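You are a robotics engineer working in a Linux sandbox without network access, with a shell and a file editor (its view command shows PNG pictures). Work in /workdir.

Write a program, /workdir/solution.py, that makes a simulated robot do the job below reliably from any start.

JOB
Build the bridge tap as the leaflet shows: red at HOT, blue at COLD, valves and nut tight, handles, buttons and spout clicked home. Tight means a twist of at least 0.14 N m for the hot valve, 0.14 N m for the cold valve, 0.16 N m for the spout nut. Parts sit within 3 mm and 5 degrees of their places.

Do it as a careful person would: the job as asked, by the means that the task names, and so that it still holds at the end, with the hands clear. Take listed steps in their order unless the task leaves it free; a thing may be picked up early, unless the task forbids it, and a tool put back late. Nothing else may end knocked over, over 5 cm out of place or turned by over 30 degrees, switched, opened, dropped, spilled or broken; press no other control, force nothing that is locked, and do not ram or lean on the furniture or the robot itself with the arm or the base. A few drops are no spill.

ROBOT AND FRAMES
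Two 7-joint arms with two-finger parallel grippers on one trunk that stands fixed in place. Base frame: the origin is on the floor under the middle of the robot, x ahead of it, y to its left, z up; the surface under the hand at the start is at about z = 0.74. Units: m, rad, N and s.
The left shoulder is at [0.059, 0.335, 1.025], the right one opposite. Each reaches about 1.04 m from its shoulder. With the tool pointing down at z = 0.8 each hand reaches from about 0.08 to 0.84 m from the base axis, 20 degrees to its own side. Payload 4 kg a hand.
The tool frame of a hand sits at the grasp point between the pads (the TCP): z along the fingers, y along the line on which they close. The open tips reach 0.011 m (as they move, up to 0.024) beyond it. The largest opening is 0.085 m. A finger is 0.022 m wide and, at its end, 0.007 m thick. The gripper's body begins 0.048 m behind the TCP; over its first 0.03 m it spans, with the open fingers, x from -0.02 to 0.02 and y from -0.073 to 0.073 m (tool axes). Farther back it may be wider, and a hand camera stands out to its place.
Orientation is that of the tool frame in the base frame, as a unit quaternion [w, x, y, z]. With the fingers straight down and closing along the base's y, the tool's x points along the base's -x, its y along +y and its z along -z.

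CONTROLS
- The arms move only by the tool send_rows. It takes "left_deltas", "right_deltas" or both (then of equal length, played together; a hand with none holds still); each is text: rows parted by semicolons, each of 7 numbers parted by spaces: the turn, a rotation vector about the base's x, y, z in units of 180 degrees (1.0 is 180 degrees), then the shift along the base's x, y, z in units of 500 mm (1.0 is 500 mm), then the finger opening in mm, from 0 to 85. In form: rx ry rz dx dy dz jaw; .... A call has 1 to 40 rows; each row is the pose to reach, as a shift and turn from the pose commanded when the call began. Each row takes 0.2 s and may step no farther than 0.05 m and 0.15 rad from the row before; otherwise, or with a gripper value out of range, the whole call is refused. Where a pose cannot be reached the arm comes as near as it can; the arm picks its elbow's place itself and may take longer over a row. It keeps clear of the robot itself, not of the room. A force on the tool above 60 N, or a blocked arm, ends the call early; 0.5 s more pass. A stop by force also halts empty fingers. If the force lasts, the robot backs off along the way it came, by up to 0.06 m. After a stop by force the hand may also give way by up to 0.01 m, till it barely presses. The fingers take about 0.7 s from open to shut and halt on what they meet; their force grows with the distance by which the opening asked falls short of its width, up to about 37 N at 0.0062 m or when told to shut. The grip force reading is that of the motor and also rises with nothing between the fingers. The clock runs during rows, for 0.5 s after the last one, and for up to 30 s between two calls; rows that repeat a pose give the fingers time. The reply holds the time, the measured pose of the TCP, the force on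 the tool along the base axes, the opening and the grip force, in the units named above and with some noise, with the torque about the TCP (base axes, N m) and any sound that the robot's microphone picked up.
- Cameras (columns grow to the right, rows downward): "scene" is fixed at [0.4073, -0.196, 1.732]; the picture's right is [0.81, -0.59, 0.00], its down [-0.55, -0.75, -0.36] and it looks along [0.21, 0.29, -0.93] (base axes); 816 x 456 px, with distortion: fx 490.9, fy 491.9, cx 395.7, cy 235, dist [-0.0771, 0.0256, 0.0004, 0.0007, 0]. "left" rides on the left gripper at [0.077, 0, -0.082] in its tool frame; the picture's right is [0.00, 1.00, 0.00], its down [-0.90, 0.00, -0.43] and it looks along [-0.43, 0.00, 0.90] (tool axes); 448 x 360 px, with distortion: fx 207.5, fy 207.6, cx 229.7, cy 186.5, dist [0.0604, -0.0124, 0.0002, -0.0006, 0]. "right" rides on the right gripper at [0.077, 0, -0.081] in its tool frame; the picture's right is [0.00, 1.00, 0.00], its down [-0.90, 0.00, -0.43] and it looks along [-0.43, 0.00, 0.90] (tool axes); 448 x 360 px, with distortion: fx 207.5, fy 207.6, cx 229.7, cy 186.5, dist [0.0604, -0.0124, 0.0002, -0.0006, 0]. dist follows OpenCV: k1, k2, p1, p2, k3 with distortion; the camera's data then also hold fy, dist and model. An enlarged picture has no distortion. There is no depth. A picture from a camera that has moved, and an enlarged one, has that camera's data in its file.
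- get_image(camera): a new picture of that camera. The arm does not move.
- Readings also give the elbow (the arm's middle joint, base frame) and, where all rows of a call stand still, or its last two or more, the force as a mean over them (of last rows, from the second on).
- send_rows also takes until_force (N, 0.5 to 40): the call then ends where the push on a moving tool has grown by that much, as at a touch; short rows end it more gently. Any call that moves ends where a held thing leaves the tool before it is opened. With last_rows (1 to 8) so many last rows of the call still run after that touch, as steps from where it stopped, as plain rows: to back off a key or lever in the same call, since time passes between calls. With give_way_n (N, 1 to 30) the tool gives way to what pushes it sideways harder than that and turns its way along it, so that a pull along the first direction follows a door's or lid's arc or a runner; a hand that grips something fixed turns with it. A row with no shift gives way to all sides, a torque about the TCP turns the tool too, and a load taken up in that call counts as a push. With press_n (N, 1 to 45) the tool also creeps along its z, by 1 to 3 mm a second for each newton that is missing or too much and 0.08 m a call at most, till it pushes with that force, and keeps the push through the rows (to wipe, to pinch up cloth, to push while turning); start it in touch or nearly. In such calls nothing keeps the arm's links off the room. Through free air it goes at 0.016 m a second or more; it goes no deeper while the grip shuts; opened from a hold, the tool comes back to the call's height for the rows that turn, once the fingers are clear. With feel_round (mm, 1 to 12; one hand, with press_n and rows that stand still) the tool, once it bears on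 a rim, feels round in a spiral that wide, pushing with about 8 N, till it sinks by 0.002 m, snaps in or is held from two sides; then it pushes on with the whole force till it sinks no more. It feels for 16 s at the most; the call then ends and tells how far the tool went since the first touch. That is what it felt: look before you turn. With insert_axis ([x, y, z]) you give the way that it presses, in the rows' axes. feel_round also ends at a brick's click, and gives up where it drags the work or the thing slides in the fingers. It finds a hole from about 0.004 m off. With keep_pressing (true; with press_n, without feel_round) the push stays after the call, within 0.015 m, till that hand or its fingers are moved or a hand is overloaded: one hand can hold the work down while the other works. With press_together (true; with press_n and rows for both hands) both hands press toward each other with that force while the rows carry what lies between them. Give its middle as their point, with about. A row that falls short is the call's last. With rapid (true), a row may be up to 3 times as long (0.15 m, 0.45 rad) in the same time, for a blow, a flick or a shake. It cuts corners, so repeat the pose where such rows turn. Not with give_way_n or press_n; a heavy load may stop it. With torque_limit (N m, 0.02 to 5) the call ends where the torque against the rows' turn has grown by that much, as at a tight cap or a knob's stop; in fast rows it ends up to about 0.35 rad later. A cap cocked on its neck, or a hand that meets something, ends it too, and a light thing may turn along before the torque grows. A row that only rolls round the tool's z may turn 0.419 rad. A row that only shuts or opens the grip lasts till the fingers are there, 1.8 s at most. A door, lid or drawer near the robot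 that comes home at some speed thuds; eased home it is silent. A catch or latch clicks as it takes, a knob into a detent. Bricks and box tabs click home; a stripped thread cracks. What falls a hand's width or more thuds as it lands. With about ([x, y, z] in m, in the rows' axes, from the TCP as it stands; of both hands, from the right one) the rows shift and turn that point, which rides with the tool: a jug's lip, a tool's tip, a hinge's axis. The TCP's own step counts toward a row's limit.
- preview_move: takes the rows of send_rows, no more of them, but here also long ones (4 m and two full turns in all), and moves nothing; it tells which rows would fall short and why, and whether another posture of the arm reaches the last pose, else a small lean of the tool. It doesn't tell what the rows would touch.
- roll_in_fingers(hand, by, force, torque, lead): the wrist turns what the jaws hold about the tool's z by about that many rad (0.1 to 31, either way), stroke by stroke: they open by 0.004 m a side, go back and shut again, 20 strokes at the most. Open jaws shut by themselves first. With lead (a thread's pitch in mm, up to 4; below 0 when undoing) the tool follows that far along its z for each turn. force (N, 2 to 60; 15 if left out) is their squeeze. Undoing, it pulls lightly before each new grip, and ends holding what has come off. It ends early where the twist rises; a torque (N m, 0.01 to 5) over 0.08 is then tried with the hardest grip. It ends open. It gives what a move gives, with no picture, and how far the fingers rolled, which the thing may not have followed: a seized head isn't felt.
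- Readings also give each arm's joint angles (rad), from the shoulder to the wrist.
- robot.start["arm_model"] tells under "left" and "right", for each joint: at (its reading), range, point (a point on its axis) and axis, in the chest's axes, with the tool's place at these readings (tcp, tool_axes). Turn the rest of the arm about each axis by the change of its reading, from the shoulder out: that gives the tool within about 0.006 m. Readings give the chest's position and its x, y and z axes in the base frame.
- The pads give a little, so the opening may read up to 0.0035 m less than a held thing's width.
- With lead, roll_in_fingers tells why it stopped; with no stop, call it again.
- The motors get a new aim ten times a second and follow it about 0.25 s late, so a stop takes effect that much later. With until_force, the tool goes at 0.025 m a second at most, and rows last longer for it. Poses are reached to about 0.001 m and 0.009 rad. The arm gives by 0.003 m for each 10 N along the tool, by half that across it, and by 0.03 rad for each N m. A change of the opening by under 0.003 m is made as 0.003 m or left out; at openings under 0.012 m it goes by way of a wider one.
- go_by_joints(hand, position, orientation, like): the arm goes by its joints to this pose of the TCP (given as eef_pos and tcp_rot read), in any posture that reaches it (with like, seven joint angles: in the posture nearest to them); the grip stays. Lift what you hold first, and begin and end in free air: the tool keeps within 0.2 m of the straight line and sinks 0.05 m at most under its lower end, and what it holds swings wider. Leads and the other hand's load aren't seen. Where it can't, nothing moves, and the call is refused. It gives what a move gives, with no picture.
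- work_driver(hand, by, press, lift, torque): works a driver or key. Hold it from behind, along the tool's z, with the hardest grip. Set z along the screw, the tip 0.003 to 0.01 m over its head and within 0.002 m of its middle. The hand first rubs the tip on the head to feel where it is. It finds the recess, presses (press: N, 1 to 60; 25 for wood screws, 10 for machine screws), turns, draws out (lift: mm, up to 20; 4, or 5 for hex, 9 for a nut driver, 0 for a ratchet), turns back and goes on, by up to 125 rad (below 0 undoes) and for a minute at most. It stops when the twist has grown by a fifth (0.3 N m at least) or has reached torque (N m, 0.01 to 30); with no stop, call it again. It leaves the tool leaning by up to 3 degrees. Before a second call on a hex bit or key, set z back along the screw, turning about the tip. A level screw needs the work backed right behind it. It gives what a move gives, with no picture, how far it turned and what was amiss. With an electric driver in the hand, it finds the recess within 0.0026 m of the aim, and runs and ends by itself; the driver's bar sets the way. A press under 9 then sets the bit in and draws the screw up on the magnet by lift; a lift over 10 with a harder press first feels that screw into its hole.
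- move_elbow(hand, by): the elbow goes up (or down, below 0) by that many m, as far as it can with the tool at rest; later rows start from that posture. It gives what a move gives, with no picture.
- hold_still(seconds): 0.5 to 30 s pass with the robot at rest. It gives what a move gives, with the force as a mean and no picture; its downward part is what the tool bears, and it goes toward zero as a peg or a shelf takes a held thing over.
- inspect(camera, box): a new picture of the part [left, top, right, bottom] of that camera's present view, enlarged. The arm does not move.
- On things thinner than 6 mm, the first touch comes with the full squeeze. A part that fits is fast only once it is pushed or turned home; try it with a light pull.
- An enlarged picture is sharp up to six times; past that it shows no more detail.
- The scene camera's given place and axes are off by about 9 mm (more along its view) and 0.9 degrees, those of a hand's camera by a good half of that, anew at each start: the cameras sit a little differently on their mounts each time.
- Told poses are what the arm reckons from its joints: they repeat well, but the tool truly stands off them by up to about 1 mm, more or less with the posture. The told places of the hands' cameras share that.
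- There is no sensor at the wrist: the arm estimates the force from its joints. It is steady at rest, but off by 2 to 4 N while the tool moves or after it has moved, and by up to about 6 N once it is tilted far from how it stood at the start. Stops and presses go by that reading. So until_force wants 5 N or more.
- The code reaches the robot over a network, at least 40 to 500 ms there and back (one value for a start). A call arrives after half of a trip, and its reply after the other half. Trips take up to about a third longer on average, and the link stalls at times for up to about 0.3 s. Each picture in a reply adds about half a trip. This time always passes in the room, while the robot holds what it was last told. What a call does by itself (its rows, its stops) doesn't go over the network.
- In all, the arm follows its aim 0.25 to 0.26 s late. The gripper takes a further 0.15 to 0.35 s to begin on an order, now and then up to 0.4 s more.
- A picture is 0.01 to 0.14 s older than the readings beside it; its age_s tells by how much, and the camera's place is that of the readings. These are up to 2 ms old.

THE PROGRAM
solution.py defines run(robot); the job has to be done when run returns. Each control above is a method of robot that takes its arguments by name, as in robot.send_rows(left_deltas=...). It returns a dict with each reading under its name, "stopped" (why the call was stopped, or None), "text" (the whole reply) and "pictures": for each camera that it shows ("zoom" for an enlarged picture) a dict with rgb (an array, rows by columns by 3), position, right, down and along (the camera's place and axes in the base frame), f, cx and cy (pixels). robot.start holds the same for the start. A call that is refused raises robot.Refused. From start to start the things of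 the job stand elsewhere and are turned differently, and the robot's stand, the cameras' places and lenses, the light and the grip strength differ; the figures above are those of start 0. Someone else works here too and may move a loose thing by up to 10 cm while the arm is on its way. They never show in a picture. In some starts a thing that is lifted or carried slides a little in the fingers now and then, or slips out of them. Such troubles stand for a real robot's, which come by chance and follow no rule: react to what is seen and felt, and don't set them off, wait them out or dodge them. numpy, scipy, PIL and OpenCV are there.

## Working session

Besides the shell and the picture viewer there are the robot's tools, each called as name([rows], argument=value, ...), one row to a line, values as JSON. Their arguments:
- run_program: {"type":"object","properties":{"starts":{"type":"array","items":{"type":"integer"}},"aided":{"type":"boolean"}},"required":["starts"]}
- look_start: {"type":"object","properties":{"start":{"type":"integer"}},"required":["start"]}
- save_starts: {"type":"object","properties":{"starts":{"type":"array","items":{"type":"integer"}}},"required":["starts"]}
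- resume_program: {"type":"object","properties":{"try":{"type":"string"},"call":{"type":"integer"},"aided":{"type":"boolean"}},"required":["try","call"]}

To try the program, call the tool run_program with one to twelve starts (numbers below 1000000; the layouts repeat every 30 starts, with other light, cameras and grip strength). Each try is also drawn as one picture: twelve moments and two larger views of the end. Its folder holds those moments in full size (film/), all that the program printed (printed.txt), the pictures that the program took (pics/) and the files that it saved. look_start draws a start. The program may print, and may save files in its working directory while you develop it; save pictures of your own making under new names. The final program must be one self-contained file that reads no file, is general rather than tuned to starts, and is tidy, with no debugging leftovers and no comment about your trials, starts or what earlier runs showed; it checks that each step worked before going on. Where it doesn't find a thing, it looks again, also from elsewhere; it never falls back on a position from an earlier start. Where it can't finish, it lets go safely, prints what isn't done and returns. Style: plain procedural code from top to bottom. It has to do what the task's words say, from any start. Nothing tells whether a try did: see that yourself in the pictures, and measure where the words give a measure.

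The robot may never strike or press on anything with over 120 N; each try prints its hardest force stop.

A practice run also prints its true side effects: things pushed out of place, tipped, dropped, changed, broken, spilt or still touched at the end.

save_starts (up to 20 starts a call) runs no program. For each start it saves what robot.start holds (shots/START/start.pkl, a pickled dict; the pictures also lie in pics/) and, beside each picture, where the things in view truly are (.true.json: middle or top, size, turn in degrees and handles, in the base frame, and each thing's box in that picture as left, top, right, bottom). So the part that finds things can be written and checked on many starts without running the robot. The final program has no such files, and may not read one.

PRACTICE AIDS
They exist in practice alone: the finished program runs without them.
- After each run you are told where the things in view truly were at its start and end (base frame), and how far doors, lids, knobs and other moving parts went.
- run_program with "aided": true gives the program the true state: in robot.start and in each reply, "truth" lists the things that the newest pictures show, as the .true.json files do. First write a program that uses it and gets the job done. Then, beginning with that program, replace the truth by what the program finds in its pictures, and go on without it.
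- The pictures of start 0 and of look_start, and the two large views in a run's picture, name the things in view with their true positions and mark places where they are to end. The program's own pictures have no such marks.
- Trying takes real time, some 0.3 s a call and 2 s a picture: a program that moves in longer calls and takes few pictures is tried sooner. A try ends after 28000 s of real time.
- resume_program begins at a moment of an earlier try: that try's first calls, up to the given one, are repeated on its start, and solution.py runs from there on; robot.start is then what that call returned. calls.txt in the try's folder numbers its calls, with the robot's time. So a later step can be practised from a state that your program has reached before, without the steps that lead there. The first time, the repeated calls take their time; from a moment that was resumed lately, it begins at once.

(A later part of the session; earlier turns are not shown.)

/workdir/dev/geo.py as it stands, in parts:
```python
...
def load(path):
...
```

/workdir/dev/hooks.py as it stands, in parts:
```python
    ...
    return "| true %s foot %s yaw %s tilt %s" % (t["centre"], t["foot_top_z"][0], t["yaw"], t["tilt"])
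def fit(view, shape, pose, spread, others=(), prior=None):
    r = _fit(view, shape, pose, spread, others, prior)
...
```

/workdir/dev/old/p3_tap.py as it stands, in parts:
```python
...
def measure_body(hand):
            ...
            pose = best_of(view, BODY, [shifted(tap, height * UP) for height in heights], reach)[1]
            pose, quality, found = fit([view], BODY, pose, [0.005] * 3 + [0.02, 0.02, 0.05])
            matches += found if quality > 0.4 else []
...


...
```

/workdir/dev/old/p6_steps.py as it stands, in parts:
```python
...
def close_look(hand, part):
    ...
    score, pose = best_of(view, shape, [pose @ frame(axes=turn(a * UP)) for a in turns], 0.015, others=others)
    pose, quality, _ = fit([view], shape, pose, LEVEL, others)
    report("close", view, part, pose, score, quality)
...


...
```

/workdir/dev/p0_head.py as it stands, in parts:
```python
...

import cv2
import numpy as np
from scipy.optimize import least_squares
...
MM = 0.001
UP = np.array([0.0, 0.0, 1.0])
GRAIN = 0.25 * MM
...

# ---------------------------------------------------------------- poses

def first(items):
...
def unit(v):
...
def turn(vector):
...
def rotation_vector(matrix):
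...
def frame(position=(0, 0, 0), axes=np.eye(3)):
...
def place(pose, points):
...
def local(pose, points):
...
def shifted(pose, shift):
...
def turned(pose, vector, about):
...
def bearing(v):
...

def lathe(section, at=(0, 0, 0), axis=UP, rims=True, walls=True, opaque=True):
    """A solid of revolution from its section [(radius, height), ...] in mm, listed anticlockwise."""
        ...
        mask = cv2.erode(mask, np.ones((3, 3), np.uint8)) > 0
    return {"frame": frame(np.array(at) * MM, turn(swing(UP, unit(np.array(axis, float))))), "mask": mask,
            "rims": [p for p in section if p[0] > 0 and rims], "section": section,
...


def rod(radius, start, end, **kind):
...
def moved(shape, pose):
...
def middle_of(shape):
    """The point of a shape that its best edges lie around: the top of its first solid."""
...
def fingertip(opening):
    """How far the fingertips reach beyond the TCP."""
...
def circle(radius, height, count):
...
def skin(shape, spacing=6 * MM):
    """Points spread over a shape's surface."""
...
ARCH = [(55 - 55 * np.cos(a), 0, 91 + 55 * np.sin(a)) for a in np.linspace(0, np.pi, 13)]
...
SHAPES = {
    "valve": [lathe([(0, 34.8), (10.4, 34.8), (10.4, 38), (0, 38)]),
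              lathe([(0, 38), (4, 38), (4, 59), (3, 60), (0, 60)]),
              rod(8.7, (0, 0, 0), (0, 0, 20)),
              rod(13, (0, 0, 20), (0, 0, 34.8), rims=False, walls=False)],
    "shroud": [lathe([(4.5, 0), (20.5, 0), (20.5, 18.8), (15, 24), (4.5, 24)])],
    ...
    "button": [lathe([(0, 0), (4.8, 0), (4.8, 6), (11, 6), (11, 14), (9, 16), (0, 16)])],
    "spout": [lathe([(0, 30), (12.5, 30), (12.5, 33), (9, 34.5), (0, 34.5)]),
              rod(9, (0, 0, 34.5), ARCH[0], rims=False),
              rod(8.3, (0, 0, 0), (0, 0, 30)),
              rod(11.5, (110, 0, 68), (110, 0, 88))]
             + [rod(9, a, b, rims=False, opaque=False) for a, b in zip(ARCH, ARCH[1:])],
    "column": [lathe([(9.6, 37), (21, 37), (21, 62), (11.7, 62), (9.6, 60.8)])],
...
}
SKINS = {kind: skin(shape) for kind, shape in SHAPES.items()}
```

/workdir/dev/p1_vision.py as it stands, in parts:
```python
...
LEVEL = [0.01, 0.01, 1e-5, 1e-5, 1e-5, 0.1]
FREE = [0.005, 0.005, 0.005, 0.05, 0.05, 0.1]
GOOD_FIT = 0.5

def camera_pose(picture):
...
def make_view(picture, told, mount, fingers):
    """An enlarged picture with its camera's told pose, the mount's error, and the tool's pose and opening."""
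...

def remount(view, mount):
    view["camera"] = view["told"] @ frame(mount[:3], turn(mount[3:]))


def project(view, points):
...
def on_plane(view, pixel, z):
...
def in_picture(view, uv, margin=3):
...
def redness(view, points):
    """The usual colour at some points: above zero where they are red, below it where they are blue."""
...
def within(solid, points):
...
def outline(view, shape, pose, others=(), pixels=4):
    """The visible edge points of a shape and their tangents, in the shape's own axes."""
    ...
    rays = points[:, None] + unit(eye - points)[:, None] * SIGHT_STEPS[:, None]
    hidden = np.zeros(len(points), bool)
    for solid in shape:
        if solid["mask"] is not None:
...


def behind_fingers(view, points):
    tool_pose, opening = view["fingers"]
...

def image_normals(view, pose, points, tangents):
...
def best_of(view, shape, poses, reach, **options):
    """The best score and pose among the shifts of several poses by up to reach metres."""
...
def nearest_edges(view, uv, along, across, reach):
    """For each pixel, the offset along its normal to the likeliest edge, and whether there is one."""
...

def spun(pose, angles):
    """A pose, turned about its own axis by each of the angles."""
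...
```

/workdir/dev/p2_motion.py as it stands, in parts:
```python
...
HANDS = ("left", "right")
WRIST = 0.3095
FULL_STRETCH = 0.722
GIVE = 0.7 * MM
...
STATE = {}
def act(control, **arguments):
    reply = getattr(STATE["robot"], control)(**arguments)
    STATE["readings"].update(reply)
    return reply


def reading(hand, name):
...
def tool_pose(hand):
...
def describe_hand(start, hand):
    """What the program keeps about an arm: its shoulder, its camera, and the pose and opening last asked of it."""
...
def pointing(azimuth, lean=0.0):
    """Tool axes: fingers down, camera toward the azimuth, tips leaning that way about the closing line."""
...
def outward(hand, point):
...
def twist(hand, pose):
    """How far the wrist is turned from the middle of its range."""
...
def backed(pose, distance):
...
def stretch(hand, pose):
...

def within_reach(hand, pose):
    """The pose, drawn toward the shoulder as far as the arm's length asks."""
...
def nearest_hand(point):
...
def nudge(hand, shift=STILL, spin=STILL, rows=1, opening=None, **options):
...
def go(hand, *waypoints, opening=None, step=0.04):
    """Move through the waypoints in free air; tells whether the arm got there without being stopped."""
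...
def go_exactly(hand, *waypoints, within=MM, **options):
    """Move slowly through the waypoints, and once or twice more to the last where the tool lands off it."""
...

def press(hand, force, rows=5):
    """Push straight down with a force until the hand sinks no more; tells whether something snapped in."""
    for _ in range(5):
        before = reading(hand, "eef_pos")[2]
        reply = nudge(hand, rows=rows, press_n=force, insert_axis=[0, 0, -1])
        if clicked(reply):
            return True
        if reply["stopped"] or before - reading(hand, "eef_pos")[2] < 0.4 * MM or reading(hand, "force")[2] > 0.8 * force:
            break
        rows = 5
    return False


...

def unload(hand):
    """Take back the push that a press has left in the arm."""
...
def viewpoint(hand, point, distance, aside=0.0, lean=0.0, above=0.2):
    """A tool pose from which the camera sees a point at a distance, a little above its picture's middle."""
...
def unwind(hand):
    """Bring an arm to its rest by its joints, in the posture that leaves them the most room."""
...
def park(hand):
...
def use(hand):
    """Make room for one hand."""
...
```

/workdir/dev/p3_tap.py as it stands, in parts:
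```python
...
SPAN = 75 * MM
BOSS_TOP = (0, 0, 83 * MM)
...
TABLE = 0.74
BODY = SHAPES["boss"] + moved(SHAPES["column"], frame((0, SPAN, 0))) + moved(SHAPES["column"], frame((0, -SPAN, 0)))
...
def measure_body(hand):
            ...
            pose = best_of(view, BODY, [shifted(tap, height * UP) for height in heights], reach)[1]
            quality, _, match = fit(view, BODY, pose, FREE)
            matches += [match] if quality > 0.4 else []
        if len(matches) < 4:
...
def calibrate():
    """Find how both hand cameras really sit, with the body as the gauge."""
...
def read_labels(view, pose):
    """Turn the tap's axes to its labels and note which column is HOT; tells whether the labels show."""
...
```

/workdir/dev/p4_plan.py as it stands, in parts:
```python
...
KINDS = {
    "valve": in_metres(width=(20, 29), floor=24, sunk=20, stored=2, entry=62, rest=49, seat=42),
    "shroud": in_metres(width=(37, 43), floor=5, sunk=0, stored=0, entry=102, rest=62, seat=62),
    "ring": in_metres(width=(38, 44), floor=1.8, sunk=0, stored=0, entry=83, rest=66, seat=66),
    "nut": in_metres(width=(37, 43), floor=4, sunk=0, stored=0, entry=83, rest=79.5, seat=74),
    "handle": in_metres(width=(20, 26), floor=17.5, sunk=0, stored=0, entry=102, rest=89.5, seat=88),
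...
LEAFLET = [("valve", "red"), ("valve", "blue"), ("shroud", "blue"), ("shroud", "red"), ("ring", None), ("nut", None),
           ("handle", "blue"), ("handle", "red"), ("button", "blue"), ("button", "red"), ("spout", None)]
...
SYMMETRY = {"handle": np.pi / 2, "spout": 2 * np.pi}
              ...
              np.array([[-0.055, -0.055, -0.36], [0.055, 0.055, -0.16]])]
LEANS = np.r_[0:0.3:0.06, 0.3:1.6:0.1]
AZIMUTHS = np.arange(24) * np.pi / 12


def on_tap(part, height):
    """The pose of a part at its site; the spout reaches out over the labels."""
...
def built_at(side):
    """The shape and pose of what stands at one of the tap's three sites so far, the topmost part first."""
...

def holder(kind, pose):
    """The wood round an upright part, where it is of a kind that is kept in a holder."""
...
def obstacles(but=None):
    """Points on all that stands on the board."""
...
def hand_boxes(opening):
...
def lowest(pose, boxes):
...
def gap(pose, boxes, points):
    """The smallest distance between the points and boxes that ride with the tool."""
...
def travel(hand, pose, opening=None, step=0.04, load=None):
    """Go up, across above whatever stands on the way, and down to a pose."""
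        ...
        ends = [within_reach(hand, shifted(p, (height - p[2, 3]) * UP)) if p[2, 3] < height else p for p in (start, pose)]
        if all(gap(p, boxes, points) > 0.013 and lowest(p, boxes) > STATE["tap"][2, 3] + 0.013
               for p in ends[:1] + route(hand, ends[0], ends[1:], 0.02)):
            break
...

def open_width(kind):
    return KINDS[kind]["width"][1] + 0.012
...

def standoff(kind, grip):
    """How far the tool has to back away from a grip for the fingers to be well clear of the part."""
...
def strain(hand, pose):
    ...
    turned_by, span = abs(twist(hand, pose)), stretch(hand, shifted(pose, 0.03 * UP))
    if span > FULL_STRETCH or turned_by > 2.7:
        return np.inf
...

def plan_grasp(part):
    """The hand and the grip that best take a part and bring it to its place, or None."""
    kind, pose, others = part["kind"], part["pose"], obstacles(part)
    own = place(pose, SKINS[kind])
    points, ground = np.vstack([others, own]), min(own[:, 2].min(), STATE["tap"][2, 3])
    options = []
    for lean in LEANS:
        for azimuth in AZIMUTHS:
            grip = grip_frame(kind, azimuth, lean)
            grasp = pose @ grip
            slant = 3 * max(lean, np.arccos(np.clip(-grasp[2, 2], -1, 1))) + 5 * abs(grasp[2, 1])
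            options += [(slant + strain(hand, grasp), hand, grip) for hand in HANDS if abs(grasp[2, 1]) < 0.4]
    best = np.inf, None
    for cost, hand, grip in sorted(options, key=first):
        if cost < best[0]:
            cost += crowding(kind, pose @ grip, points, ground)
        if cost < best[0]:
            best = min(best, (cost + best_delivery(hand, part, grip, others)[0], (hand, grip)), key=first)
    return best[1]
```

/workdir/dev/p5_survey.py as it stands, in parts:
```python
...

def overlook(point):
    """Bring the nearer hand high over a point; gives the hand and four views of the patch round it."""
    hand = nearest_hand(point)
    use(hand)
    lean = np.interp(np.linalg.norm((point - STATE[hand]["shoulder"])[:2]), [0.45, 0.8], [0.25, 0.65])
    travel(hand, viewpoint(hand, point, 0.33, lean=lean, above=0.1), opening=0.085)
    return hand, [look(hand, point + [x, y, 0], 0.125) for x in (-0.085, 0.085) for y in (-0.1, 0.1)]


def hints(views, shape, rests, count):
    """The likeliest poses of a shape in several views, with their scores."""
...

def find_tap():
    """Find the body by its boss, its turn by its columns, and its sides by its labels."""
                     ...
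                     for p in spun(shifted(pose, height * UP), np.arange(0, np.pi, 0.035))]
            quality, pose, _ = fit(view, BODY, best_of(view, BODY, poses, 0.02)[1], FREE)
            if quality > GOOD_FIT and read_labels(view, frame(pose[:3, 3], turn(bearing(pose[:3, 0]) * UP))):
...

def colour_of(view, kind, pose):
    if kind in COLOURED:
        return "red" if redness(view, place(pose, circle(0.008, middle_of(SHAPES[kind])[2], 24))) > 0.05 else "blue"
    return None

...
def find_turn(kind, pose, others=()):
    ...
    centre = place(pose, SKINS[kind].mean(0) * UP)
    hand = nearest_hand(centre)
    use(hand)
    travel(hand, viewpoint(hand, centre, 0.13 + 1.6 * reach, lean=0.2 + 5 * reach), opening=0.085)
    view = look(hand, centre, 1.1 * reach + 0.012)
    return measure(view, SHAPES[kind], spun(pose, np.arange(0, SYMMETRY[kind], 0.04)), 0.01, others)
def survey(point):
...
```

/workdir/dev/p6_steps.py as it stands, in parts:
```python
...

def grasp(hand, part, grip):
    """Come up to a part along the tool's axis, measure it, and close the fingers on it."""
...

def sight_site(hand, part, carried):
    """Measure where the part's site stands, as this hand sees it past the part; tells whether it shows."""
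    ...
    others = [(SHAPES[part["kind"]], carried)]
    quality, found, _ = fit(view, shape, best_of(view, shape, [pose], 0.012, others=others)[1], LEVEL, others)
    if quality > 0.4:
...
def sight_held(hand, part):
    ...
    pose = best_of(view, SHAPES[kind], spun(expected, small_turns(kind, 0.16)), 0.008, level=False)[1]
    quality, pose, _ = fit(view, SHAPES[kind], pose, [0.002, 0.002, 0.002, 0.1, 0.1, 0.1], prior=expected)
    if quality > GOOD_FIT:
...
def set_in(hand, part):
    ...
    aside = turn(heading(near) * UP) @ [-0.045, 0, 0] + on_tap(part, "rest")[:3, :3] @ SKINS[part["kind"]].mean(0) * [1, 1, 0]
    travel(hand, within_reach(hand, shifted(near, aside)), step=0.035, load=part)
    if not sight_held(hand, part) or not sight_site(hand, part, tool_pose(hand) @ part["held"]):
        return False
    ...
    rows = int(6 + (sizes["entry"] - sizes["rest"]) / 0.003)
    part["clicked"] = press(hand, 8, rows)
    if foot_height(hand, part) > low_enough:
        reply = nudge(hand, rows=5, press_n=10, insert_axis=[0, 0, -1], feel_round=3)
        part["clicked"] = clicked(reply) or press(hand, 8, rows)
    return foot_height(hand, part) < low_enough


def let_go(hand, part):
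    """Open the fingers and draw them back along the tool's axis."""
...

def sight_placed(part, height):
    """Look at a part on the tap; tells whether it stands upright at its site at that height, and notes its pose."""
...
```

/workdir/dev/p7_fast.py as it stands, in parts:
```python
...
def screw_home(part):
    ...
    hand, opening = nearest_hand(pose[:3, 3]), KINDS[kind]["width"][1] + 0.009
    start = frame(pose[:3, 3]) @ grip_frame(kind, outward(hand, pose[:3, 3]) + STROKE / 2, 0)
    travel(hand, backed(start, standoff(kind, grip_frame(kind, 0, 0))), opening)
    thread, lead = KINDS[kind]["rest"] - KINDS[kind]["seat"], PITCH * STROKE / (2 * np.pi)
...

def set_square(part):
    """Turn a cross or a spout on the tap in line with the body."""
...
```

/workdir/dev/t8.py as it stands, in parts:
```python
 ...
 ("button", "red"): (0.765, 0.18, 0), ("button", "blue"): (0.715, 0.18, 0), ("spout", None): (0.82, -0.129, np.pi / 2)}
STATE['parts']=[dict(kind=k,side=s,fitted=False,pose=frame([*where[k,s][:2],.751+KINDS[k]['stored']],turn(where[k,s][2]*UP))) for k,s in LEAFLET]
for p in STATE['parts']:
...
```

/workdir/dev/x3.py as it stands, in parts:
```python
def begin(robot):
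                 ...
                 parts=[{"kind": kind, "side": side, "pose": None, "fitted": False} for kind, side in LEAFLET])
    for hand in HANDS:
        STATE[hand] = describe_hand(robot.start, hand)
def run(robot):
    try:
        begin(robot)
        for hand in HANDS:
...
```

```bash
cd /workdir; mkdir -p dev/old/c4; cp dev/p*.py dev/hooks.py dev/old/c4/; cat > dev/ed.py <<'E'
def sub(path,a,b,cnt=1):
    path='/workdir/dev/'+path
    s=open(path).read(); assert a in s,(path,a); open(path,'w').write(s.replace(a,b,cnt))
def between(path,a,b,new):
    path='/workdir/dev/'+path
    s=open(path).read(); i=s.index(a); j=len(s) if b is None else s.index(b,i); open(path,'w').write(s[:i]+new+s[j:])
E
python3 - <<'E'
exec(open('/workdir/dev/ed.py').read())
between('p0_head.py','def lathe','    return {"frame"','''def lathe(section, at=(0, 0, 0), axis=UP, rims=True, walls=True):
    """A solid of revolution from its section [(radius, height), ...] in mm, listed anticlockwise."""
    section = np.array(section, float) * MM
    mask = np.zeros(np.ceil(section.max(0) / GRAIN).astype(int)[::-1] + 4, np.uint8)
    cv2.fillPoly(mask, [np.round(section / GRAIN + [0, 1]).astype(np.int32)], 1)
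    mask = cv2.erode(mask, np.ones((3, 3), np.uint8)) > 0
''')
sub('p0_head.py','91 + 55','89 + 55')
sub('p0_head.py','(12.5, 33), (9, 34.5), (0, 34.5)','(12.5, 33.6), (9, 35.2), (0, 35.2)')
sub('p0_head.py','(0, 0, 34.5), ARCH','(0, 0, 35.2), ARCH')
sub('p0_head.py','rod(11.5, (110, 0, 68), (110, 0, 88))','rod(10.6, (110, 0, 70), (110, 0, 89))')
sub('p0_head.py',', opaque=False','')
sub('p0_head.py','''SKINS = {kind: skin(shape) for kind, shape in SHAPES.items()}
''','''SKINS = {kind: skin(shape) for kind, shape in SHAPES.items()}
CENTRES = {kind: (points.min(0) + points.max(0)) / 2 for kind, points in SKINS.items()}
SIZES = {kind: np.linalg.norm(points - CENTRES[kind], axis=1).max() for kind, points in SKINS.items()}

''')
between('p1_vision.py','''    hidden = np.zeros(len(points), bool)
    for solid in shape''','''def behind_fingers''','''    hidden = behind_fingers(view, place(pose, points))
    for other, other_pose in [(shape, pose), *others]:
        seen_from_other = local(other_pose, place(pose, rays))
        for solid in other:
            hidden |= within(solid, seen_from_other).any(1)
    return points[~hidden], tangents[~hidden]


''')
between('p1_vision.py','def fit(','def spun','''def edge_equations(view, shape, pose, others, reach):
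    """How the edges near an outline ask its pose to change; also the share of it that lies on them, and where."""
    points, tangents = outline(view, shape, pose, others)
    uv, along, across = image_normals(view, pose, points, tangents)
    seen = in_picture(view, uv)
    if seen.sum() < 40:
        return np.zeros((6, 6)), np.zeros(6), 0.0, None
    points, uv, along, across = points[seen], uv[seen], along[seen], across[seen]
    offset, found = nearest_edges(view, uv, along, across, reach)
    world = place(pose, points)
    slope = np.stack([((project(view, world + 1e-5 * d) - uv) * across).sum(1) / 1e-5 for d in np.eye(3)], 1)
    jacobian = np.c_[slope, np.cross(world - place(pose, middle_of(shape)), slope)]
    weighted = jacobian.T * found / (1 + (offset / (0.3 * reach)) ** 2) * 40 / len(uv)
    good = found & (np.abs(offset) < 0.9)
    match = view, points[good], (uv + offset[:, None] * across)[good], across[good]
    return weighted @ jacobian, weighted @ offset, float(good.mean()), match


def fit(views, shape, pose, spread, others=(), prior=None):
    """Refine a pose on the edges in some views; spread says how far it may shift and turn from the prior.

    Gives the share of the outline that lies on edges, the pose, and the edges matched in each view.
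    """
    prior = pose if prior is None else prior
    centre, stiffness = middle_of(shape), np.diag(np.power(spread, -2.0))
    for reach in (6, 4, 3, 2, 2):
        left, right, shares, matches = zip(*(edge_equations(view, shape, pose, others, reach) for view in views))
        middle = place(pose, centre)
        drift = np.r_[place(prior, centre) - middle, rotation_vector(prior[:3, :3] @ pose[:3, :3].T)]
        step = np.linalg.solve(stiffness + sum(left), stiffness @ drift + sum(right))
        pose = shifted(turned(pose, step[3:], middle), step[:3])
    return float(np.mean(shares)), pose, list(matches)


def measure(view, shape, poses, reach, others=()):
    """The quality and pose of a thing that lies about as in one of the poses, as high and as tilted unless plainly not."""
    pose = best_of(view, shape, poses, reach, others=others)[1]
    level, free = fit([view], shape, pose, LEVEL, others), fit([view], shape, pose, FREE, others)
    return free[:2] if free[0] > level[0] + 0.12 else level[:2]


''')
sub('p1_vision.py','''def remount(''','''def shrunk(view, scale):
    """A coarser copy of a view."""
    image = cv2.resize(view["image"], None, fx=scale, fy=scale, interpolation=cv2.INTER_AREA)
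    return {"camera": view["camera"], "f": view["f"] * scale, "middle": (view["middle"] + 0.5) * scale - 0.5,
            "image": image, "fingers": view["fingers"]}


def remount(''')
sub('p1_vision.py','GOOD_FIT = 0.5','LOOSE = [0.01, 0.01, 0.01, 0.2, 0.2, 0.2]\nGOOD_FIT = 0.5')
sub('p1_vision.py','\n# ------','# ------')
sub('p3_tap.py','''quality, _, match = fit(view, BODY, pose, FREE)
            matches += [match] if''','''quality, _, match = fit([view], BODY, pose, FREE)
            matches += match if''')
sub('p5_survey.py','fit(view, BODY','fit([view], BODY')
sub('p6_steps.py','fit(view, shape','fit([view], shape')
sub('p6_steps.py','fit(view, SHAPES','fit([view], SHAPES')
E
grep -n "fit(" dev/p*.py; python3 - <<'E'
import pickle
st=pickle.load(open('/workdir/shots/0/start.pkl','rb'))
print(st['arm_model']['left'])
E
```

```text
dev/p1_vision.py:212:def fit(views, shape, pose, spread, others=(), prior=None):
dev/p1_vision.py:231:    level, free = fit([view], shape, pose, LEVEL, others), fit([view], shape, pose, FREE, others)
dev/p3_tap.py:22:    def misfit(x):
dev/p3_tap.py:47:            quality, _, match = fit([view], BODY, pose, FREE)
dev/p5_survey.py:32:            quality, pose, _ = fit([view], BODY, best_of(view, BODY, poses, 0.02)[1], FREE)
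dev/p6_steps.py:52:    quality, found, _ = fit([view], shape, best_of(view, shape, [pose], 0.012, others=others)[1], LEVEL, others)
dev/p6_steps.py:67:    quality, pose, _ = fit([view], SHAPES[kind], pose, [0.002, 0.002, 0.002, 0.1, 0.1, 0.1], prior=expected)
{'at': [-0.23353, 0.40457, -0.67876, 1.44409, 0.25447, 1.3816, 2.68851], 'range': [[-3.05433, 3.05433], [-2.19911, 2.19911], [-3.05433, 3.05433], [0.03491, 2.53073], [-3.05433, 3.05433], [-2.04204, 2.04204], [-3.05433, 3.05433]], 'point': [[0.06, 0.33, -0.1284], [0.0588, 0.3352, 0.0], [0.1379, 0.3606, 0.1934], [0.216, 0.3741, 0.3884], [0.3976, 0.2788, 0.3508], [0.4911, 0.233, 0.3309], [0.4911, 0.2329, 0.1634]], 'axis': [[0.0, 0.0, -1.0], [-0.2314, 0.9729, 0.0], [0.383, 0.0911, 0.9192], [0.3813, 0.8908, -0.2472], [0.883, -0.4301, -0.1878], [0.4379, 0.899, 0.0002], [0.0003, 0.0, -1.0]], 'slides': [False, False, False, False, False, False, False], 'tcp': [0.4911, 0.2329, 0.0214], 'tool_axes': [[-1.0, 0.0002, -0.0003], [0.0002, 1.0, 0.0], [0.0003, 0.0, -1.0]]}
```

```bash
cd /workdir; python3 - <<'E'
exec(open('/workdir/dev/ed.py').read())
# ---- motion
sub('p2_motion.py','''    STATE["readings"].update(reply)
''','''    STATE["readings"].update(reply)
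    STATE["clicked"] |= any(sound in str(reply.get("heard")) for sound in ("snap", "click"))
''')
between('p2_motion.py','def press(','def unload','''def press(hand, force, rows=5):
    """Push straight down with a force until the hand sinks no more or something clicks in."""
    for _ in range(5):
        before = reading(hand, "eef_pos")[2]
        reply = nudge(hand, rows=rows, press_n=force, insert_axis=[0, 0, -1])
        resting = before - reading(hand, "eef_pos")[2] < 0.4 * MM or reading(hand, "force")[2] > 0.8 * force
        if resting or reply["stopped"] or STATE["clicked"]:
            return
        rows = 5


''')
sub('p2_motion.py','WRIST = 0.3095\n','UPPER_ARM, FOREARM, WRIST = 0.42, 0.314, 0.3095\n')
sub('p2_motion.py','''def within_reach(''','''def wrist_bend(hand, pose):
    """The angle between the tool and the forearm, with the elbow up."""
    arm, span = place(pose, [0, 0, -WRIST]) - STATE[hand]["shoulder"], stretch(hand, pose)
    droop = np.arccos(np.clip((span ** 2 + FOREARM ** 2 - UPPER_ARM ** 2) / (2 * span * FOREARM), -1, 1))
    return np.arccos(np.clip(turn(droop * unit(np.cross(UP, arm))) @ unit(arm) @ pose[:3, 2], -1, 1))


def within_reach(''')
# ---- plan
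sub('p4_plan.py','LEANS = np.r_[0:0.3:0.06, 0.3:1.6:0.1]\n','LEANS = np.r_[0:0.3:0.06, 0.3:1.6:0.1]\nHEADROOM = 0.035\n')
sub('p4_plan.py','''        if all(gap(p, boxes, points) > 0.013 and lowest(p, boxes) > STATE["tap"][2, 3] + 0.013
''','''        if all(gap(p, boxes, points) > 0.013 and lowest(p, boxes) > STATE["tap"][2, 3] + HEADROOM
''')
between('p4_plan.py','def open_width','def standoff','''def come_over(point, distance, **how):
    """Bring the nearer hand's camera to see a point from a distance, or from farther where the hand needs room."""
    hand, points = nearest_hand(point), obstacles()
    use(hand)
    for extra in np.arange(0, 0.15, 0.02):
        pose = viewpoint(hand, point, distance + extra, **how)
        if gap(pose, hand_boxes(0.085), points) > 0.015:
            break
    travel(hand, pose, opening=0.085)
    return hand


def open_width(kind):
    return KINDS[kind]["width"][1] + 0.012


def grip_frame(kind, azimuth, lean=0.0, slide=0.0, roll=0.0):
    """The tool's pose for holding a part, in the part's axes.

    The fingers' lowest edge is at the part's floor, but for a slide along their tips. A roll of half a turn puts
    the camera on the other side.
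    """
    axes = pointing(azimuth, lean)
    ahead = np.interp(lean, [0, 0.6, np.pi / 2], [-0.011, -0.002, 0.005])
    edge = turn(azimuth * UP) @ [ahead, 0, KINDS[kind]["floor"]]
    position = edge + (0.011 - slide) * axes[:, 0] - fingertip(KINDS[kind]["width"].mean()) * axes[:, 2]
    return frame(position, axes @ turn(roll * UP))


''')
sub('p4_plan.py','''    if span > FULL_STRETCH or turned_by > 2.7:''','''    if not 0.33 < span < FULL_STRETCH or turned_by > 2.7 or wrist_bend(hand, pose) > 1.9:''')
between('p4_plan.py','def plan_grasp',None,'''def plan_grasp(part):
    """The hand and the grip that best take a part and bring it to its place, or None."""
    kind, pose, others = part["kind"], part["pose"], obstacles(part)
    own = place(pose, SKINS[kind])
    points, ground = np.vstack([others, own]), min(own[:, 2].min(), STATE["tap"][2, 3])
    options = []
    for azimuth, lean, slide, roll in itertools.product(AZIMUTHS, LEANS, (0, 0.004, 0.008), (0, np.pi)):
        grip = grip_frame(kind, azimuth, lean, slide, roll)
        grasp = pose @ grip
        slant = 3 * max(lean, np.arccos(np.clip(-grasp[2, 2], -1, 1))) + 5 * abs(grasp[2, 1]) + 100 * slide + 0.2 * roll
        untried = all(np.abs(grasp - missed).max() > 0.3 for missed in part["missed"])
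        if untried and abs(grasp[2, 1]) < 0.4 and (lean > 0.3 or slide == roll == 0):
            options += [(slant + strain(hand, grasp), hand, grip) for hand in HANDS]
    best = np.inf, None
    for cost, hand, grip in sorted(options, key=first):
        if cost < best[0]:
            cost += crowding(kind, pose @ grip, points, ground)
        if cost < best[0]:
            best = min(best, (cost + best_delivery(hand, part, grip, others)[0], (hand, grip)), key=first)
    return best[1]
''')
sub('p4_plan.py','''def holder(''','''def built_tap():
    """The shape of the tap as it is so far, in its own axes, the middle site first."""
    sites = [built_at(side) for side in (None, "red", "blue")]
    return [solid for shape, site in sites for solid in moved(shape, np.linalg.inv(STATE["tap"]) @ site)]


def holder(''')
sub('p0_head.py','import cv2\n','import itertools\n\nimport cv2\n')
# ---- survey
between('p5_survey.py','def overlook','def hints','''def overlook(point):
    """Bring the nearer hand high over a point; gives the hand and four views of the patch round it."""
    distance = np.linalg.norm((point - STATE[nearest_hand(point)]["shoulder"])[:2])
    hand = come_over(point, 0.33, lean=np.interp(distance, [0.45, 0.8], [0.25, 0.65]), above=0.1)
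    return hand, [look(hand, point + [x, y, 0], 0.125) for x in (-0.085, 0.085) for y in (-0.1, 0.1)]


''')
between('p5_survey.py','def find_tap','def colour_of','''def find_tap(level, heights):
    """Find the body by its middle, its turn by its columns, and its sides by its labels."""
    shape = built_tap()
    for x, y in [(0.66, 0)] + PATCHES:
        hand, views = overlook(np.array([x, y, level + 0.05]))
        for _, pose in hints(views, built_at(None)[0], [frame((0, 0, level))], 2)[:4]:
            view = look(hand, place(pose, BOSS_TOP), 0.13)
            poses = [p for height in heights for p in spun(shifted(pose, height * UP), np.arange(0, np.pi, 0.035))]
            quality, pose = measure(view, shape, poses, 0.02)
            if quality > GOOD_FIT and read_labels(view, frame(pose[:3, 3], turn(bearing(pose[:3, 0]) * UP))):
                return True
    return False


''')
between('p5_survey.py','''    hand = nearest_hand(centre)''','''    view = look(hand, centre, 1.1''','''    hand = come_over(centre, 0.13 + 1.6 * reach, lean=0.2 + 5 * reach)
''')
open('/workdir/dev/p5_survey.py','a').write('''

# ---------------------------------------------------------------- finding what has been moved or has fallen

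def scene_view():
    """The fixed camera's picture, with both arms at rest."""
    for hand in HANDS:
        park(hand)
        unwind(hand)
    rows, columns = STATE["robot"].start["pictures"]["scene"]["rgb"].shape[:2]
    picture = act("inspect", camera="scene", box=[0, 0, columns, rows])["pictures"]["zoom"]
    return make_view(picture, camera_pose(picture), np.zeros(6), None)


def changes():
    """The points on the table where the fixed camera sees something other than it did at first."""
    view = scene_view()
    change = np.linalg.norm(cv2.GaussianBlur(view["image"] - STATE["first view"]["image"], (0, 0), 1), axis=-1)
    mask = cv2.morphologyEx(np.uint8(change > 0.5 + 3 * np.median(change)), cv2.MORPH_CLOSE, np.ones((5, 5)))
    _, _, statistics, pixels = cv2.connectedComponentsWithStats(mask)
    points = [on_plane(view, pixel, STATE["tap"][2, 3] + 0.01) for pixel in pixels[1:][statistics[1:, cv2.CC_STAT_AREA] > 15]]
    return [point for point in points if 0.35 < point[0] < 0.9 and abs(point[1]) < 0.55]


def ways_to_lie(kind):
    """Turns of a part that sample all the ways in which it may come to lie."""
    if kind == "spout":
        return [turn(a * UP) @ turn([side, 0, 0]) for side in (-np.pi / 2, 0, np.pi / 2) for a in np.arange(0, 6.28, 0.08)]
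    spins = np.arange(0, SYMMETRY[kind], 0.27) if kind in SYMMETRY else [0]
    return [turn(a * UP) @ turn([0, tilt, 0]) @ turn(spin * UP) for tilt in np.linspace(0, np.pi, 13) for spin in spins
            for a in np.linspace(0, 2 * np.pi, int(1 + 32 * np.sin(tilt)), endpoint=False)]


def centre_of(kind, pose):
    return place(pose, CENTRES[kind])


def likely_poses(view, kind, point, reach):
    """The poses, in any way of lying and at any height that there is near a point, that best explain a view."""
    shape, points = SHAPES[kind], obstacles()
    near = points[np.linalg.norm((points - point)[:, :2], axis=1) < reach + 0.02, 2] - STATE["tap"][2, 3]
    levels = STATE["tap"][2, 3] + np.arange(-0.01, near[near < 0.12].max(initial=0) + 0.01, 0.016)
    size = SIZES[kind] * view["f"] / local(view["camera"], point)[2]
    coarse, medium = shrunk(view, min(24 / size, 1)), shrunk(view, min(50 / size, 1))
    found = []
    for axes, level in itertools.product(ways_to_lie(kind), levels):
        centre = axes @ CENTRES[kind]
        height = level + centre[2] - (SKINS[kind] @ axes[2]).min()
        pose = frame(on_plane(view, project(view, point), height) - centre, axes)
        found.append(best_of(coarse, shape, [pose], reach, others=holder(kind, pose)))
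    found = [fit([medium], shape, pose, LOOSE, holder(kind, pose))[:2] for _, pose in sorted(found, key=first)[-40:]]
    return sorted(found, key=first, reverse=True)


def accounted_for(kind, pose):
    """Whether the body or another part is known to be where this one seems to be."""
    shapes = [built_at(side) for side in STATE["sites"]]
    shapes += [(SHAPES[part["kind"]], part["pose"]) for part in STATE["parts"] if part["pose"] is not None]
    marks = [place(pose, middle_of(SHAPES[kind])), pose[:3, 3]]
    return any(np.linalg.norm((place(at, middle_of(shape)) - mark) * [1, 1, 0.7]) < 0.004 for shape, at in shapes for mark in marks)


def locate(part, point):
    """Look from two sides for a part that lies near a point in any way; gives its pose or None."""
    kind, reach = part["kind"], 0.02 + 0.5 * SIZES[part["kind"]]
    distance, radius = 0.19 + SIZES[kind], SIZES[kind] + reach + 0.005
    views = [look(come_over(point, distance, lean=0.1), point, radius)]
    poses = [pose for quality, pose in likely_poses(views[0], kind, point, reach)
             if quality > 0.4 and not accounted_for(kind, pose) and suits(part, kind, colour_of(views[0], kind, pose))]
    if not poses:
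        return None
    point = centre_of(kind, poses[0])
    views.append(look(come_over(point, distance, lean=0.8, aside=0.4 * np.sign(point[1])), point, radius))
    others, found = [(built_tap(), STATE["tap"])], []
    for pose in poses[:12]:
        pose = fit([shrunk(view, 0.5) for view in views], SHAPES[kind], pose, LOOSE, others + holder(kind, pose))[1]
        found.append(fit(views, SHAPES[kind], pose, LOOSE, others + holder(kind, pose))[:2])
    quality, pose = max(found, key=first)
    return pose if quality > GOOD_FIT and not accounted_for(kind, pose) else None


def places_to_look(part):
    """Where a missing part may be: where it was last, where the table has changed, and all over the table."""
    last = part["last"]
    yield last
    for point in sorted(changes(), key=lambda point: np.linalg.norm((point - last)[:2]))[:12]:
        yield point
    for x, y in [last[:2]] + PATCHES:
        survey(np.array([x, y, STATE["tap"][2, 3] + 0.02]))
        if part["pose"] is not None:
            yield centre_of(part["kind"], part["pose"])


def find_again(part):
    for point in places_to_look(part):
        if part["pose"] is None:
            part["pose"] = locate(part, point)
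        if part["pose"] is not None:
            return True
    return False
''')
sub('p5_survey.py','''        return "red" if redness(view, place(pose, circle(0.008, middle_of(SHAPES[kind])[2], 24))) > 0.05 else "blue"
''','''        section = SHAPES[kind][0]["section"]
        rim = circle(section[:, 0].max() - 0.002, section[:, 1].max() - 0.001, 24)
        tints = redness(view, place(pose, rim))
        return "red" if np.quantile(tints, 0.8) > 0.25 else "blue" if np.quantile(tints, 0.2) < -0.2 else None
''') if 0 else None
# ---- steps
between('p6_steps.py','def grasp(','def sight_site','''def lose(part, point):
    """Note that a part has to be looked for, starting at a point."""
    part.update(pose=None, last=point)


def close_on(hand, part, grip):
    """From its standoff, bring the open hand round a part and shut it; tells whether it holds the part."""
    pose, away = part["pose"] @ grip, standoff(part["kind"], grip)
    if go_exactly(hand, backed(pose, away - 0.012), pose):
        nudge(hand, opening=0)
    part["held"] = np.linalg.inv(tool_pose(hand)) @ part["pose"]
    part["held"][1, 3] = grip_offset(grip)
    if holding(hand, part["kind"]) and STATE[hand]["opening"] == 0:
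        return True
    part["missed"].append(pose)
    let_go(hand, part)
    return False


def approach(hand, part, grip):
    use(hand)
    travel(hand, within_reach(hand, backed(part["pose"] @ grip, standoff(part["kind"], grip))), open_width(part["kind"]))


'''.replace("grip_offset(grip)","0"))
between('p6_steps.py','''    part["clicked"] = press(hand, 8, rows)''','def let_go','''    press(hand, 8, rows)
    if foot_height(hand, part) > low_enough:
        nudge(hand, rows=5, press_n=10, insert_axis=[0, 0, -1], feel_round=3)
        press(hand, 8, rows)
    return foot_height(hand, part) < low_enough


''')
between('p6_steps.py','def sight_placed',None,'''def put_down(hand, part, pose):
    """Lower the held part to a pose until it bears there, and let go of it."""
    height = KINDS[part["kind"]]["sunk"] + 0.01
    travel(hand, within_reach(hand, shifted(pose @ np.linalg.inv(part["held"]), height * UP)), step=0.03, load=part)
    press(hand, 6, int(6 + height / 0.003))
    let_go(hand, part)
    lose(part, centre_of(part["kind"], pose))


def sight_placed(part, height):
    """Look at a part on the tap; tells whether it stands upright at its site at that height, and notes its pose."""
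    kind, expected = part["kind"], on_tap(part, height)
    centre = centre_of(kind, expected)
    for aside, lean in ((0, 0.05 + 3 * SIZES[kind]), (0.5, 0.6)):
        hand = come_over(centre, 0.14 + SIZES[kind], aside=aside * np.sign(centre[1]), lean=lean)
        view = look(hand, centre, 0.8 * SIZES[kind] + 0.022)
        quality, pose = measure(view, SHAPES[kind], spun(expected, small_turns(kind, 0.4)), 0.008, [built_at(part["side"])])
        if quality > GOOD_FIT and abs(pose[2, 3] - expected[2, 3]) < 0.003 and pose[2, 2] > np.cos(0.07):
            part["pose"] = pose
            STATE["tap"] = shifted(STATE["tap"], (pose[:3, 3] - expected[:3, 3]) * [1, 1, 0])
            return True
    lose(part, centre)
    return False


def bring(part):
    """Take a part and set it in at its site. Where that fails, it is left to be looked for again."""
    kind, plan = part["kind"], plan_grasp(part)
    if plan is None:
        return lose(part, centre_of(kind, part["pose"]))
    hand, grip = plan
    approach(hand, part, grip)
    if not close_look(hand, part) or not close_on(hand, part, grip):
        return lose(part, centre_of(kind, part["pose"]))
    for _ in range(3):
        unload(hand)
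        go(hand, shifted(STATE[hand]["aim"], (KINDS[kind]["sunk"] + 0.01) * UP), step=0.015)
        if holding(hand, kind) and set_in(hand, part):
            let_go(hand, part)
            part["pose"] = on_tap(part, "rest")
            return sight_placed(part, "rest")
        if not holding(hand, kind):
            return lose(part, below(centre_of(kind, tool_pose(hand) @ part["held"]), part))
    put_down(hand, part, part["pose"])
    find_tap(STATE["tap"][2, 3], [0])
''')
sub('p6_steps.py','def close_on(','''def below(point, part):
    """Where a part that falls from a point comes down."""
    points = obstacles(part)
    under = points[(np.linalg.norm((points - point)[:, :2], axis=1) < 0.012) & (points[:, 2] < point[2]), 2]
    return np.append(point[:2], under.max(initial=STATE["tap"][2, 3]) + 0.01)


def close_on(''')
sub('p6_steps.py','''    travel(hand, within_reach(hand, shifted(near, aside)), step=0.035, load=part)
    if not sight_held''','''    travel(hand, within_reach(hand, shifted(near, aside)), step=0.035, load=part)
    if not sight_held''')
between('p7_fast.py','def set_square',None,'''def push(hand):
    """Push down harder and harder, until something clicks."""
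    for force in PUSHES:
        if not STATE["clicked"]:
            press(hand, force)


def set_square(part):
    """Turn a cross or a spout on the tap in line with the body; the spout is pushed home by its collar too."""
    plan = plan_grasp(part)
    if plan is None:
        return
    hand, grip = plan
    approach(hand, part, grip)
    if close_on(hand, part, grip):
        go(hand, *(turned(part["pose"] @ grip, t * skew(part) * UP, part["pose"][:3, 3]) for t in (0.5, 1)))
        if part["kind"] == "spout":
            push(hand)
        let_go(hand, part)


def push_home(part):
    """Push on a part's top with shut fingertips."""
    top = place(part["pose"], middle_of(SHAPES[part["kind"]]))
    hand = nearest_hand(top)
    use(hand)
    pose = frame(top + (fingertip(0) + 0.003) * UP, pointing(outward(hand, top)))
    travel(hand, backed(pose, 0.02), 0)
    if go_exactly(hand, pose):
        push(hand)
    unload(hand)
    go(hand, backed(pose, 0.03), step=0.02)


def make_fast(part):
    """Do the next thing that a part resting at its site needs; tells whether it is then home."""
    kind = part["kind"]
    if kind in ("shroud", "ring"):
        return True
    if kind in ("valve", "nut"):
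        tight = screw_home(part)
        return sight_placed(part, "seat") and tight
    if kind == "spout" or abs(skew(part)) > SQUARE:
        set_square(part)
    else:
        push_home(part)
    return sight_placed(part, "seat") and STATE["clicked"] and abs(skew(part)) < 2.2 * SQUARE
''')
sub('p7_fast.py','''    start = frame(pose[:3, 3]) @ grip_frame(kind, outward(hand, pose[:3, 3]) + STROKE / 2, 0)
    travel(hand, backed(start, standoff(kind, grip_frame(kind, 0, 0))), opening)''','''    start = frame(pose[:3, 3]) @ grip_frame(kind, outward(hand, pose[:3, 3]) + STROKE / 2)
    use(hand)
    travel(hand, backed(start, standoff(kind, grip_frame(kind, 0))), opening)''')
open('/workdir/dev/p8_run.py','w').write('''

# ---------------------------------------------------------------- the job

def at_site(part):
    """Whether a part stands upright on its own site, at least as low as it sinks by itself."""
    shift = part["pose"][:3, 3] - on_tap(part, "rest")[:3, 3]
    return np.linalg.norm(shift[:2]) < 0.004 and -0.01 < shift[2] < 0.003 and part["pose"][2, 2] > np.cos(0.07)


def fit_part(part):
    """Bring one part to its place and make it fast; tells whether that worked."""
    STATE["clicked"] = False
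    for _ in range(10):
        if part["pose"] is None and not find_again(part):
            return False
        if not at_site(part):
            bring(part)
        elif make_fast(part):
            return True
    return False


def begin(robot):
    STATE.clear()
    STATE.update(robot=robot, readings=dict(robot.start), busy=None, clicked=False, fixtures=[],
                 tap=frame((0, 0, TABLE)), sites={"red": (0, SPAN, 0), "blue": (0, -SPAN, 0), None: (0, 0, 0)},
                 parts=[{"kind": kind, "side": side, "pose": None, "fitted": False, "missed": []} for kind, side in LEAFLET])
    for hand in HANDS:
        STATE[hand] = describe_hand(robot.start, hand)


def build():
    for hand in HANDS:
        unwind(hand)
    STATE["first view"] = scene_view()
    if not any(find_tap(TABLE + 0.01, np.arange(-0.02, 0.021, 0.01)) and calibrate() for _ in range(3)):
        print("The tap's body was not found.")
        return
    find_parts()
    for part in STATE["parts"]:
        part.setdefault("last", STATE["tap"][:3, 3])
        part["fitted"] = fit_part(part)
        if not part["fitted"]:
            return


def run(robot):
    begin(robot)
    build()
    for hand in HANDS:
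        park(hand)
    for part in STATE["parts"]:
        if not part["fitted"]:
            print("Not done:", {"red": "hot ", "blue": "cold ", None: ""}[part["side"]] + part["kind"])
''')
sub('p5_survey.py','''    for hand in HANDS:
        park(hand)
        unwind(hand)
    rows''','''    for hand in HANDS:
        park(hand)
    rows''')
sub('p5_survey.py','''    view = scene_view()
    change''','''    for hand in HANDS:
        park(hand)
        unwind(hand)
    view = scene_view()
    change''')
sub('p5_survey.py','''    """The fixed camera's picture, with both arms at rest."""
    for hand in HANDS:
        park(hand)
''','''    """The fixed camera's picture, without distortion."""
''')
E
cat > dev/hooks.py <<'E'


# ================================================================ DEV ONLY
import pickle, time, traceback
np.set_printoptions(suppress=True, linewidth=200, precision=4)
LOG = []
TRUTH = {}
_act, _look, _fit, _measure, _identify, _press, _fit_part, _run, _locate, _changes, _plan, _lose, _screw = act, look, fit, measure, identify, press, fit_part, run, locate, changes, plan_grasp, lose, screw_home
def callers(skip=2):
    return [f.name for f in traceback.extract_stack()[:-skip] if f.filename == __file__ or "solution" in f.filename]
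def now():
    return "#%d %.0fs" % (STATE.get("calls", 0), STATE["readings"].get("clock", 0))
def act(control, **arguments):
    reply = _act(control, **arguments)
    STATE["calls"] = STATE.get("calls", 0) + 1
    seen = {}
    truth = reply.get("truth", None) if control == "inspect" else None
    for t in truth or []:
        seen.setdefault(t["name"], []).append(t)
    TRUTH.update(seen)
    extra = {k: v for k, v in reply.items() if k in ("stopped", "heard", "fingers rolled") and v is not None}
    if extra and control not in ("inspect", "get_image"):
        print("   !", now(), [c for c in callers() if c not in ("send", "nudge", "go")][-2:], str(extra).replace("; the commanded pose is now the measured one", "")[:170])
    LOG.append(dict(n=STATE["calls"], control=control, arguments=arguments, truth=truth, tag=callers(),
                    reply={k: v for k, v in reply.items() if k not in ("pictures", "truth", "text")},
                    aims={h: STATE[h]["aim"].copy() for h in HANDS}))
    return reply
def look(hand, point, radius):
    view = _look(hand, point, radius)
    LOG[-1].update(hand=hand, point=np.array(point), mount=np.array(STATE[hand]["mount"]), fingers=view["fingers"], told=view["told"],
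                   tap=STATE["tap"].copy(), fits=[], parts=[dict(p) for p in STATE["parts"]])
    view["n"], view["entry"] = STATE["calls"], LOG[-1]
    return view
def kind_of(shape):
    return next((k for k, s in SHAPES.items() if s[0] is shape[0]), "site")
def say(pose):
    return "%s tilt %.0f>%.0f yaw %.1f" % ((pose[:3, 3] * 1e3).round(1), np.degrees(np.arccos(np.clip(pose[2, 2], -1, 1))), np.degrees(bearing(pose[:3, 2])) * (abs(pose[2, 2]) < 0.9998), np.degrees(bearing(pose[:3, 0])))
def note(tag, view, kind, quality, pose):
    view["entry"]["fits"].append((tag, kind, quality, pose))
    print("  %-12s %s %-6s q %.2f" % (tag, now(), kind, quality), say(pose), nearest_true(kind, pose))
NAMES = {"shroud": "valve shroud", "ring": "bearing ring", "nut": "spout nut", "spout": "swivel spout", "site": "tap body", "boss": "tap body"}
def nearest_true(kind, pose):
    ts = [t for n, l in TRUTH.items() for t in l if n == NAMES.get(kind) or (kind not in NAMES and n.endswith(kind))]
    if not ts: return ""
    t = min(ts, key=lambda t: np.linalg.norm(np.array(t["centre"][:2]) - pose[:2, 3]))
    return "| %s %s y%s t%s" % (t["centre"], t["foot_top_z"][0], t["yaw"], t["tilt"])
def fit(views, shape, pose, spread, others=(), prior=None):
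    r = _fit(views, shape, pose, spread, others, prior)
    c = callers()[-1]
    if c.startswith("sight"): note(c, views[0], kind_of(shape), r[0], r[1])
    if c == "locate" and "entry" in views[0]:
        STATE.setdefault("cands", []).append((r[0], r[1], views))
    return r
def measure(view, shape, poses, reach, others=()):
    r = _measure(view, shape, poses, reach, others)
    c = callers()[-1]
    if c != "identify": note(c, view, kind_of(shape), *r)
    return r
def identify(view, point):
    r = _identify(view, point)
    note("identify", view, r[1], r[0], r[2])
    return r
def locate(part, point):
    STATE["cands"] = []; t = time.process_time()
    r = _locate(part, point)
    c = sorted(STATE.pop("cands"), key=first, reverse=True)
    print("  LOCATE", now(), part["kind"], point.round(3), "found" if r is not None else "none", "cpu %.0f" % (time.process_time() - t), [("%.2f" % q, int(np.degrees(np.arccos(np.clip(p[2, 2], -1, 1))))) for q, p, _ in c[:8]])
    if c:
        c[0][2][0]["entry"]["fits"].append(("located", part["kind"], *c[0][:2]))
        note("located", c[0][2][1], part["kind"], *c[0][:2])
    return r
def changes():
    r = _changes(); print("  CHANGES", now(), [p[:2].round(3).tolist() for p in r]); return r
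def plan_grasp(part):
    t = time.process_time(); r = _plan(part)
    print("  plan", r and (r[0], "lean %.2f cam %.2f tilt %.2f twist %.2f" % (np.arccos(np.clip(-r[1][2, 2], -1, 1)), r[1][2, 0], np.arccos(np.clip(-(part["pose"] @ r[1])[2, 2], -1, 1)), twist(r[0], part["pose"] @ r[1]))), "cpu %.1f" % (time.process_time() - t))
    return r
def lose(part, point):
    print("  LOST", now(), part["kind"], point.round(3), callers()[-1:], [float(reading(h, "grip_width")) for h in HANDS]); _lose(part, point)
def screw_home(part):
    t = STATE["readings"]["clock"]; n = len(LOG); r = _screw(part)
    print("  screwed", r, now(), "took %.0f" % (STATE["readings"]["clock"] - t), "strokes", sum("torque_limit" in e["arguments"] for e in LOG[n:])); return r
def brief(hand, tag=""):
    r = STATE["readings"]
    print(tag, now(), hand, r[hand + "_eef_pos"], "F", r[hand + "_force"], "w", r[hand + "_grip_width"])
def true(*names):
    print("      truth", [(t["name"], t["centre"], t["foot_top_z"], t["yaw"], t["tilt"]) for n in names for t in TRUTH.get(n, [])])
def press(hand, force, rows=5):
    _press(hand, force, rows)
    held = [p for p in STATE["parts"] if "held" in p and not p["fitted"]]
    brief(hand, "  press %d foot %s" % (force, ["%.1f" % (foot_height(hand, p) / MM) for p in held[-1:] if STATE[hand]["opening"] == 0 and holding(hand, p["kind"])]))
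def dump():
    pickle.dump(dict(log=LOG, state={k: v for k, v in STATE.items() if k not in ("robot", "readings", "first view")}), open("log.pkl", "wb"))
def checkpoint(name):
    pickle.dump({k: v for k, v in STATE.items() if k != "robot"}, open("state_%s.pkl" % name, "wb"))
def restore(robot, path):
    STATE.clear(); STATE.update(pickle.load(open(path, "rb"))); STATE["robot"] = robot; STATE["readings"].update(robot.start)
def fit_part(part):
    k = [p is part for p in STATE["parts"]].index(True)
    print("PART", k, part["kind"], part["side"], now()); checkpoint(k)
    return _fit_part(part)
def run(robot):
    try:
        _run(robot)
    finally:
        dump()
        print("\n" * 0 + "END", now(), "".join("+" if p["fitted"] else "-" for p in STATE["parts"]))
E
dev/build.sh dev/hooks.py; sed -i 's/fitted=False,/fitted=False,missed=[],/' dev/t8.py; python3 dev/t8.py
```

```text
1490 solution.py
6147
valve red left lean 0.00 heading -0.26 twist -0.01 -> heading -0.52 twist -0.12 cost 0.01 standoff 0.054 [0.66  0.18  0.801] [0.665 0.075 0.848] 0.25s
valve blue left lean 0.12 heading -0.26 twist 0.02 -> heading -0.52 twist 0.07 cost 0.07 standoff 0.053 [0.5939 0.1803 0.8021] [ 0.664  -0.0744  0.8491] 0.30s
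shroud blue left lean 0.12 heading 0.00 twist 0.12 -> heading -0.52 twist 0.07 cost 0.08 standoff 0.039 [0.594  0.27   0.7797] [ 0.6641 -0.0745  0.8417] 0.28s
shroud red left lean 0.00 heading 0.00 twist 0.11 -> heading -0.52 twist -0.12 cost 0.02 standoff 0.038 [0.675  0.27   0.7786] [0.665  0.075  0.8406] 0.23s
ring None left lean 0.00 heading 0.00 twist 0.09 -> heading -0.52 twist -0.02 cost 0.06 standoff 0.026 [0.755  0.27   0.7753] [0.665  0.     0.8413] 0.22s
nut None right lean 0.00 heading 0.26 twist -0.03 -> heading 0.52 twist 0.02 cost 0.06 standoff 0.031 [ 0.57   -0.185   0.7776] [0.665  0.     0.8571] 0.27s
handle blue right lean 0.00 heading 0.09 twist 0.00 -> heading -0.26 twist -0.67 cost 0.08 standoff 0.026 [ 0.695  -0.28    0.7926] [ 0.665  -0.075   0.8821] 0.24s
handle red right lean 0.12 heading 0.52 twist 0.42 -> heading 0.52 twist -0.07 cost 0.08 standoff 0.027 [ 0.594  -0.2806  0.7937] [0.664  0.0744 0.8832] 0.26s
button blue left lean 0.12 heading 0.26 twist 0.49 -> heading -0.52 twist 0.07 cost 0.09 standoff 0.026 [0.7139 0.1797 0.8001] [ 0.664  -0.0744  0.8936] 0.27s
button red left lean 0.06 heading -0.26 twist -0.05 -> heading -0.52 twist -0.12 cost 0.01 standoff 0.026 [0.7645 0.1801 0.7995] [0.6645 0.0753 0.893 ] 0.21s
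spout None right lean 0.80 heading 0.26 twist -0.00 -> heading 1.83 twist 1.34 cost 0.36 standoff 0.060 [ 0.8101 -0.1316  0.8137] [ 0.6676 -0.0099  0.8757] 0.27s
```

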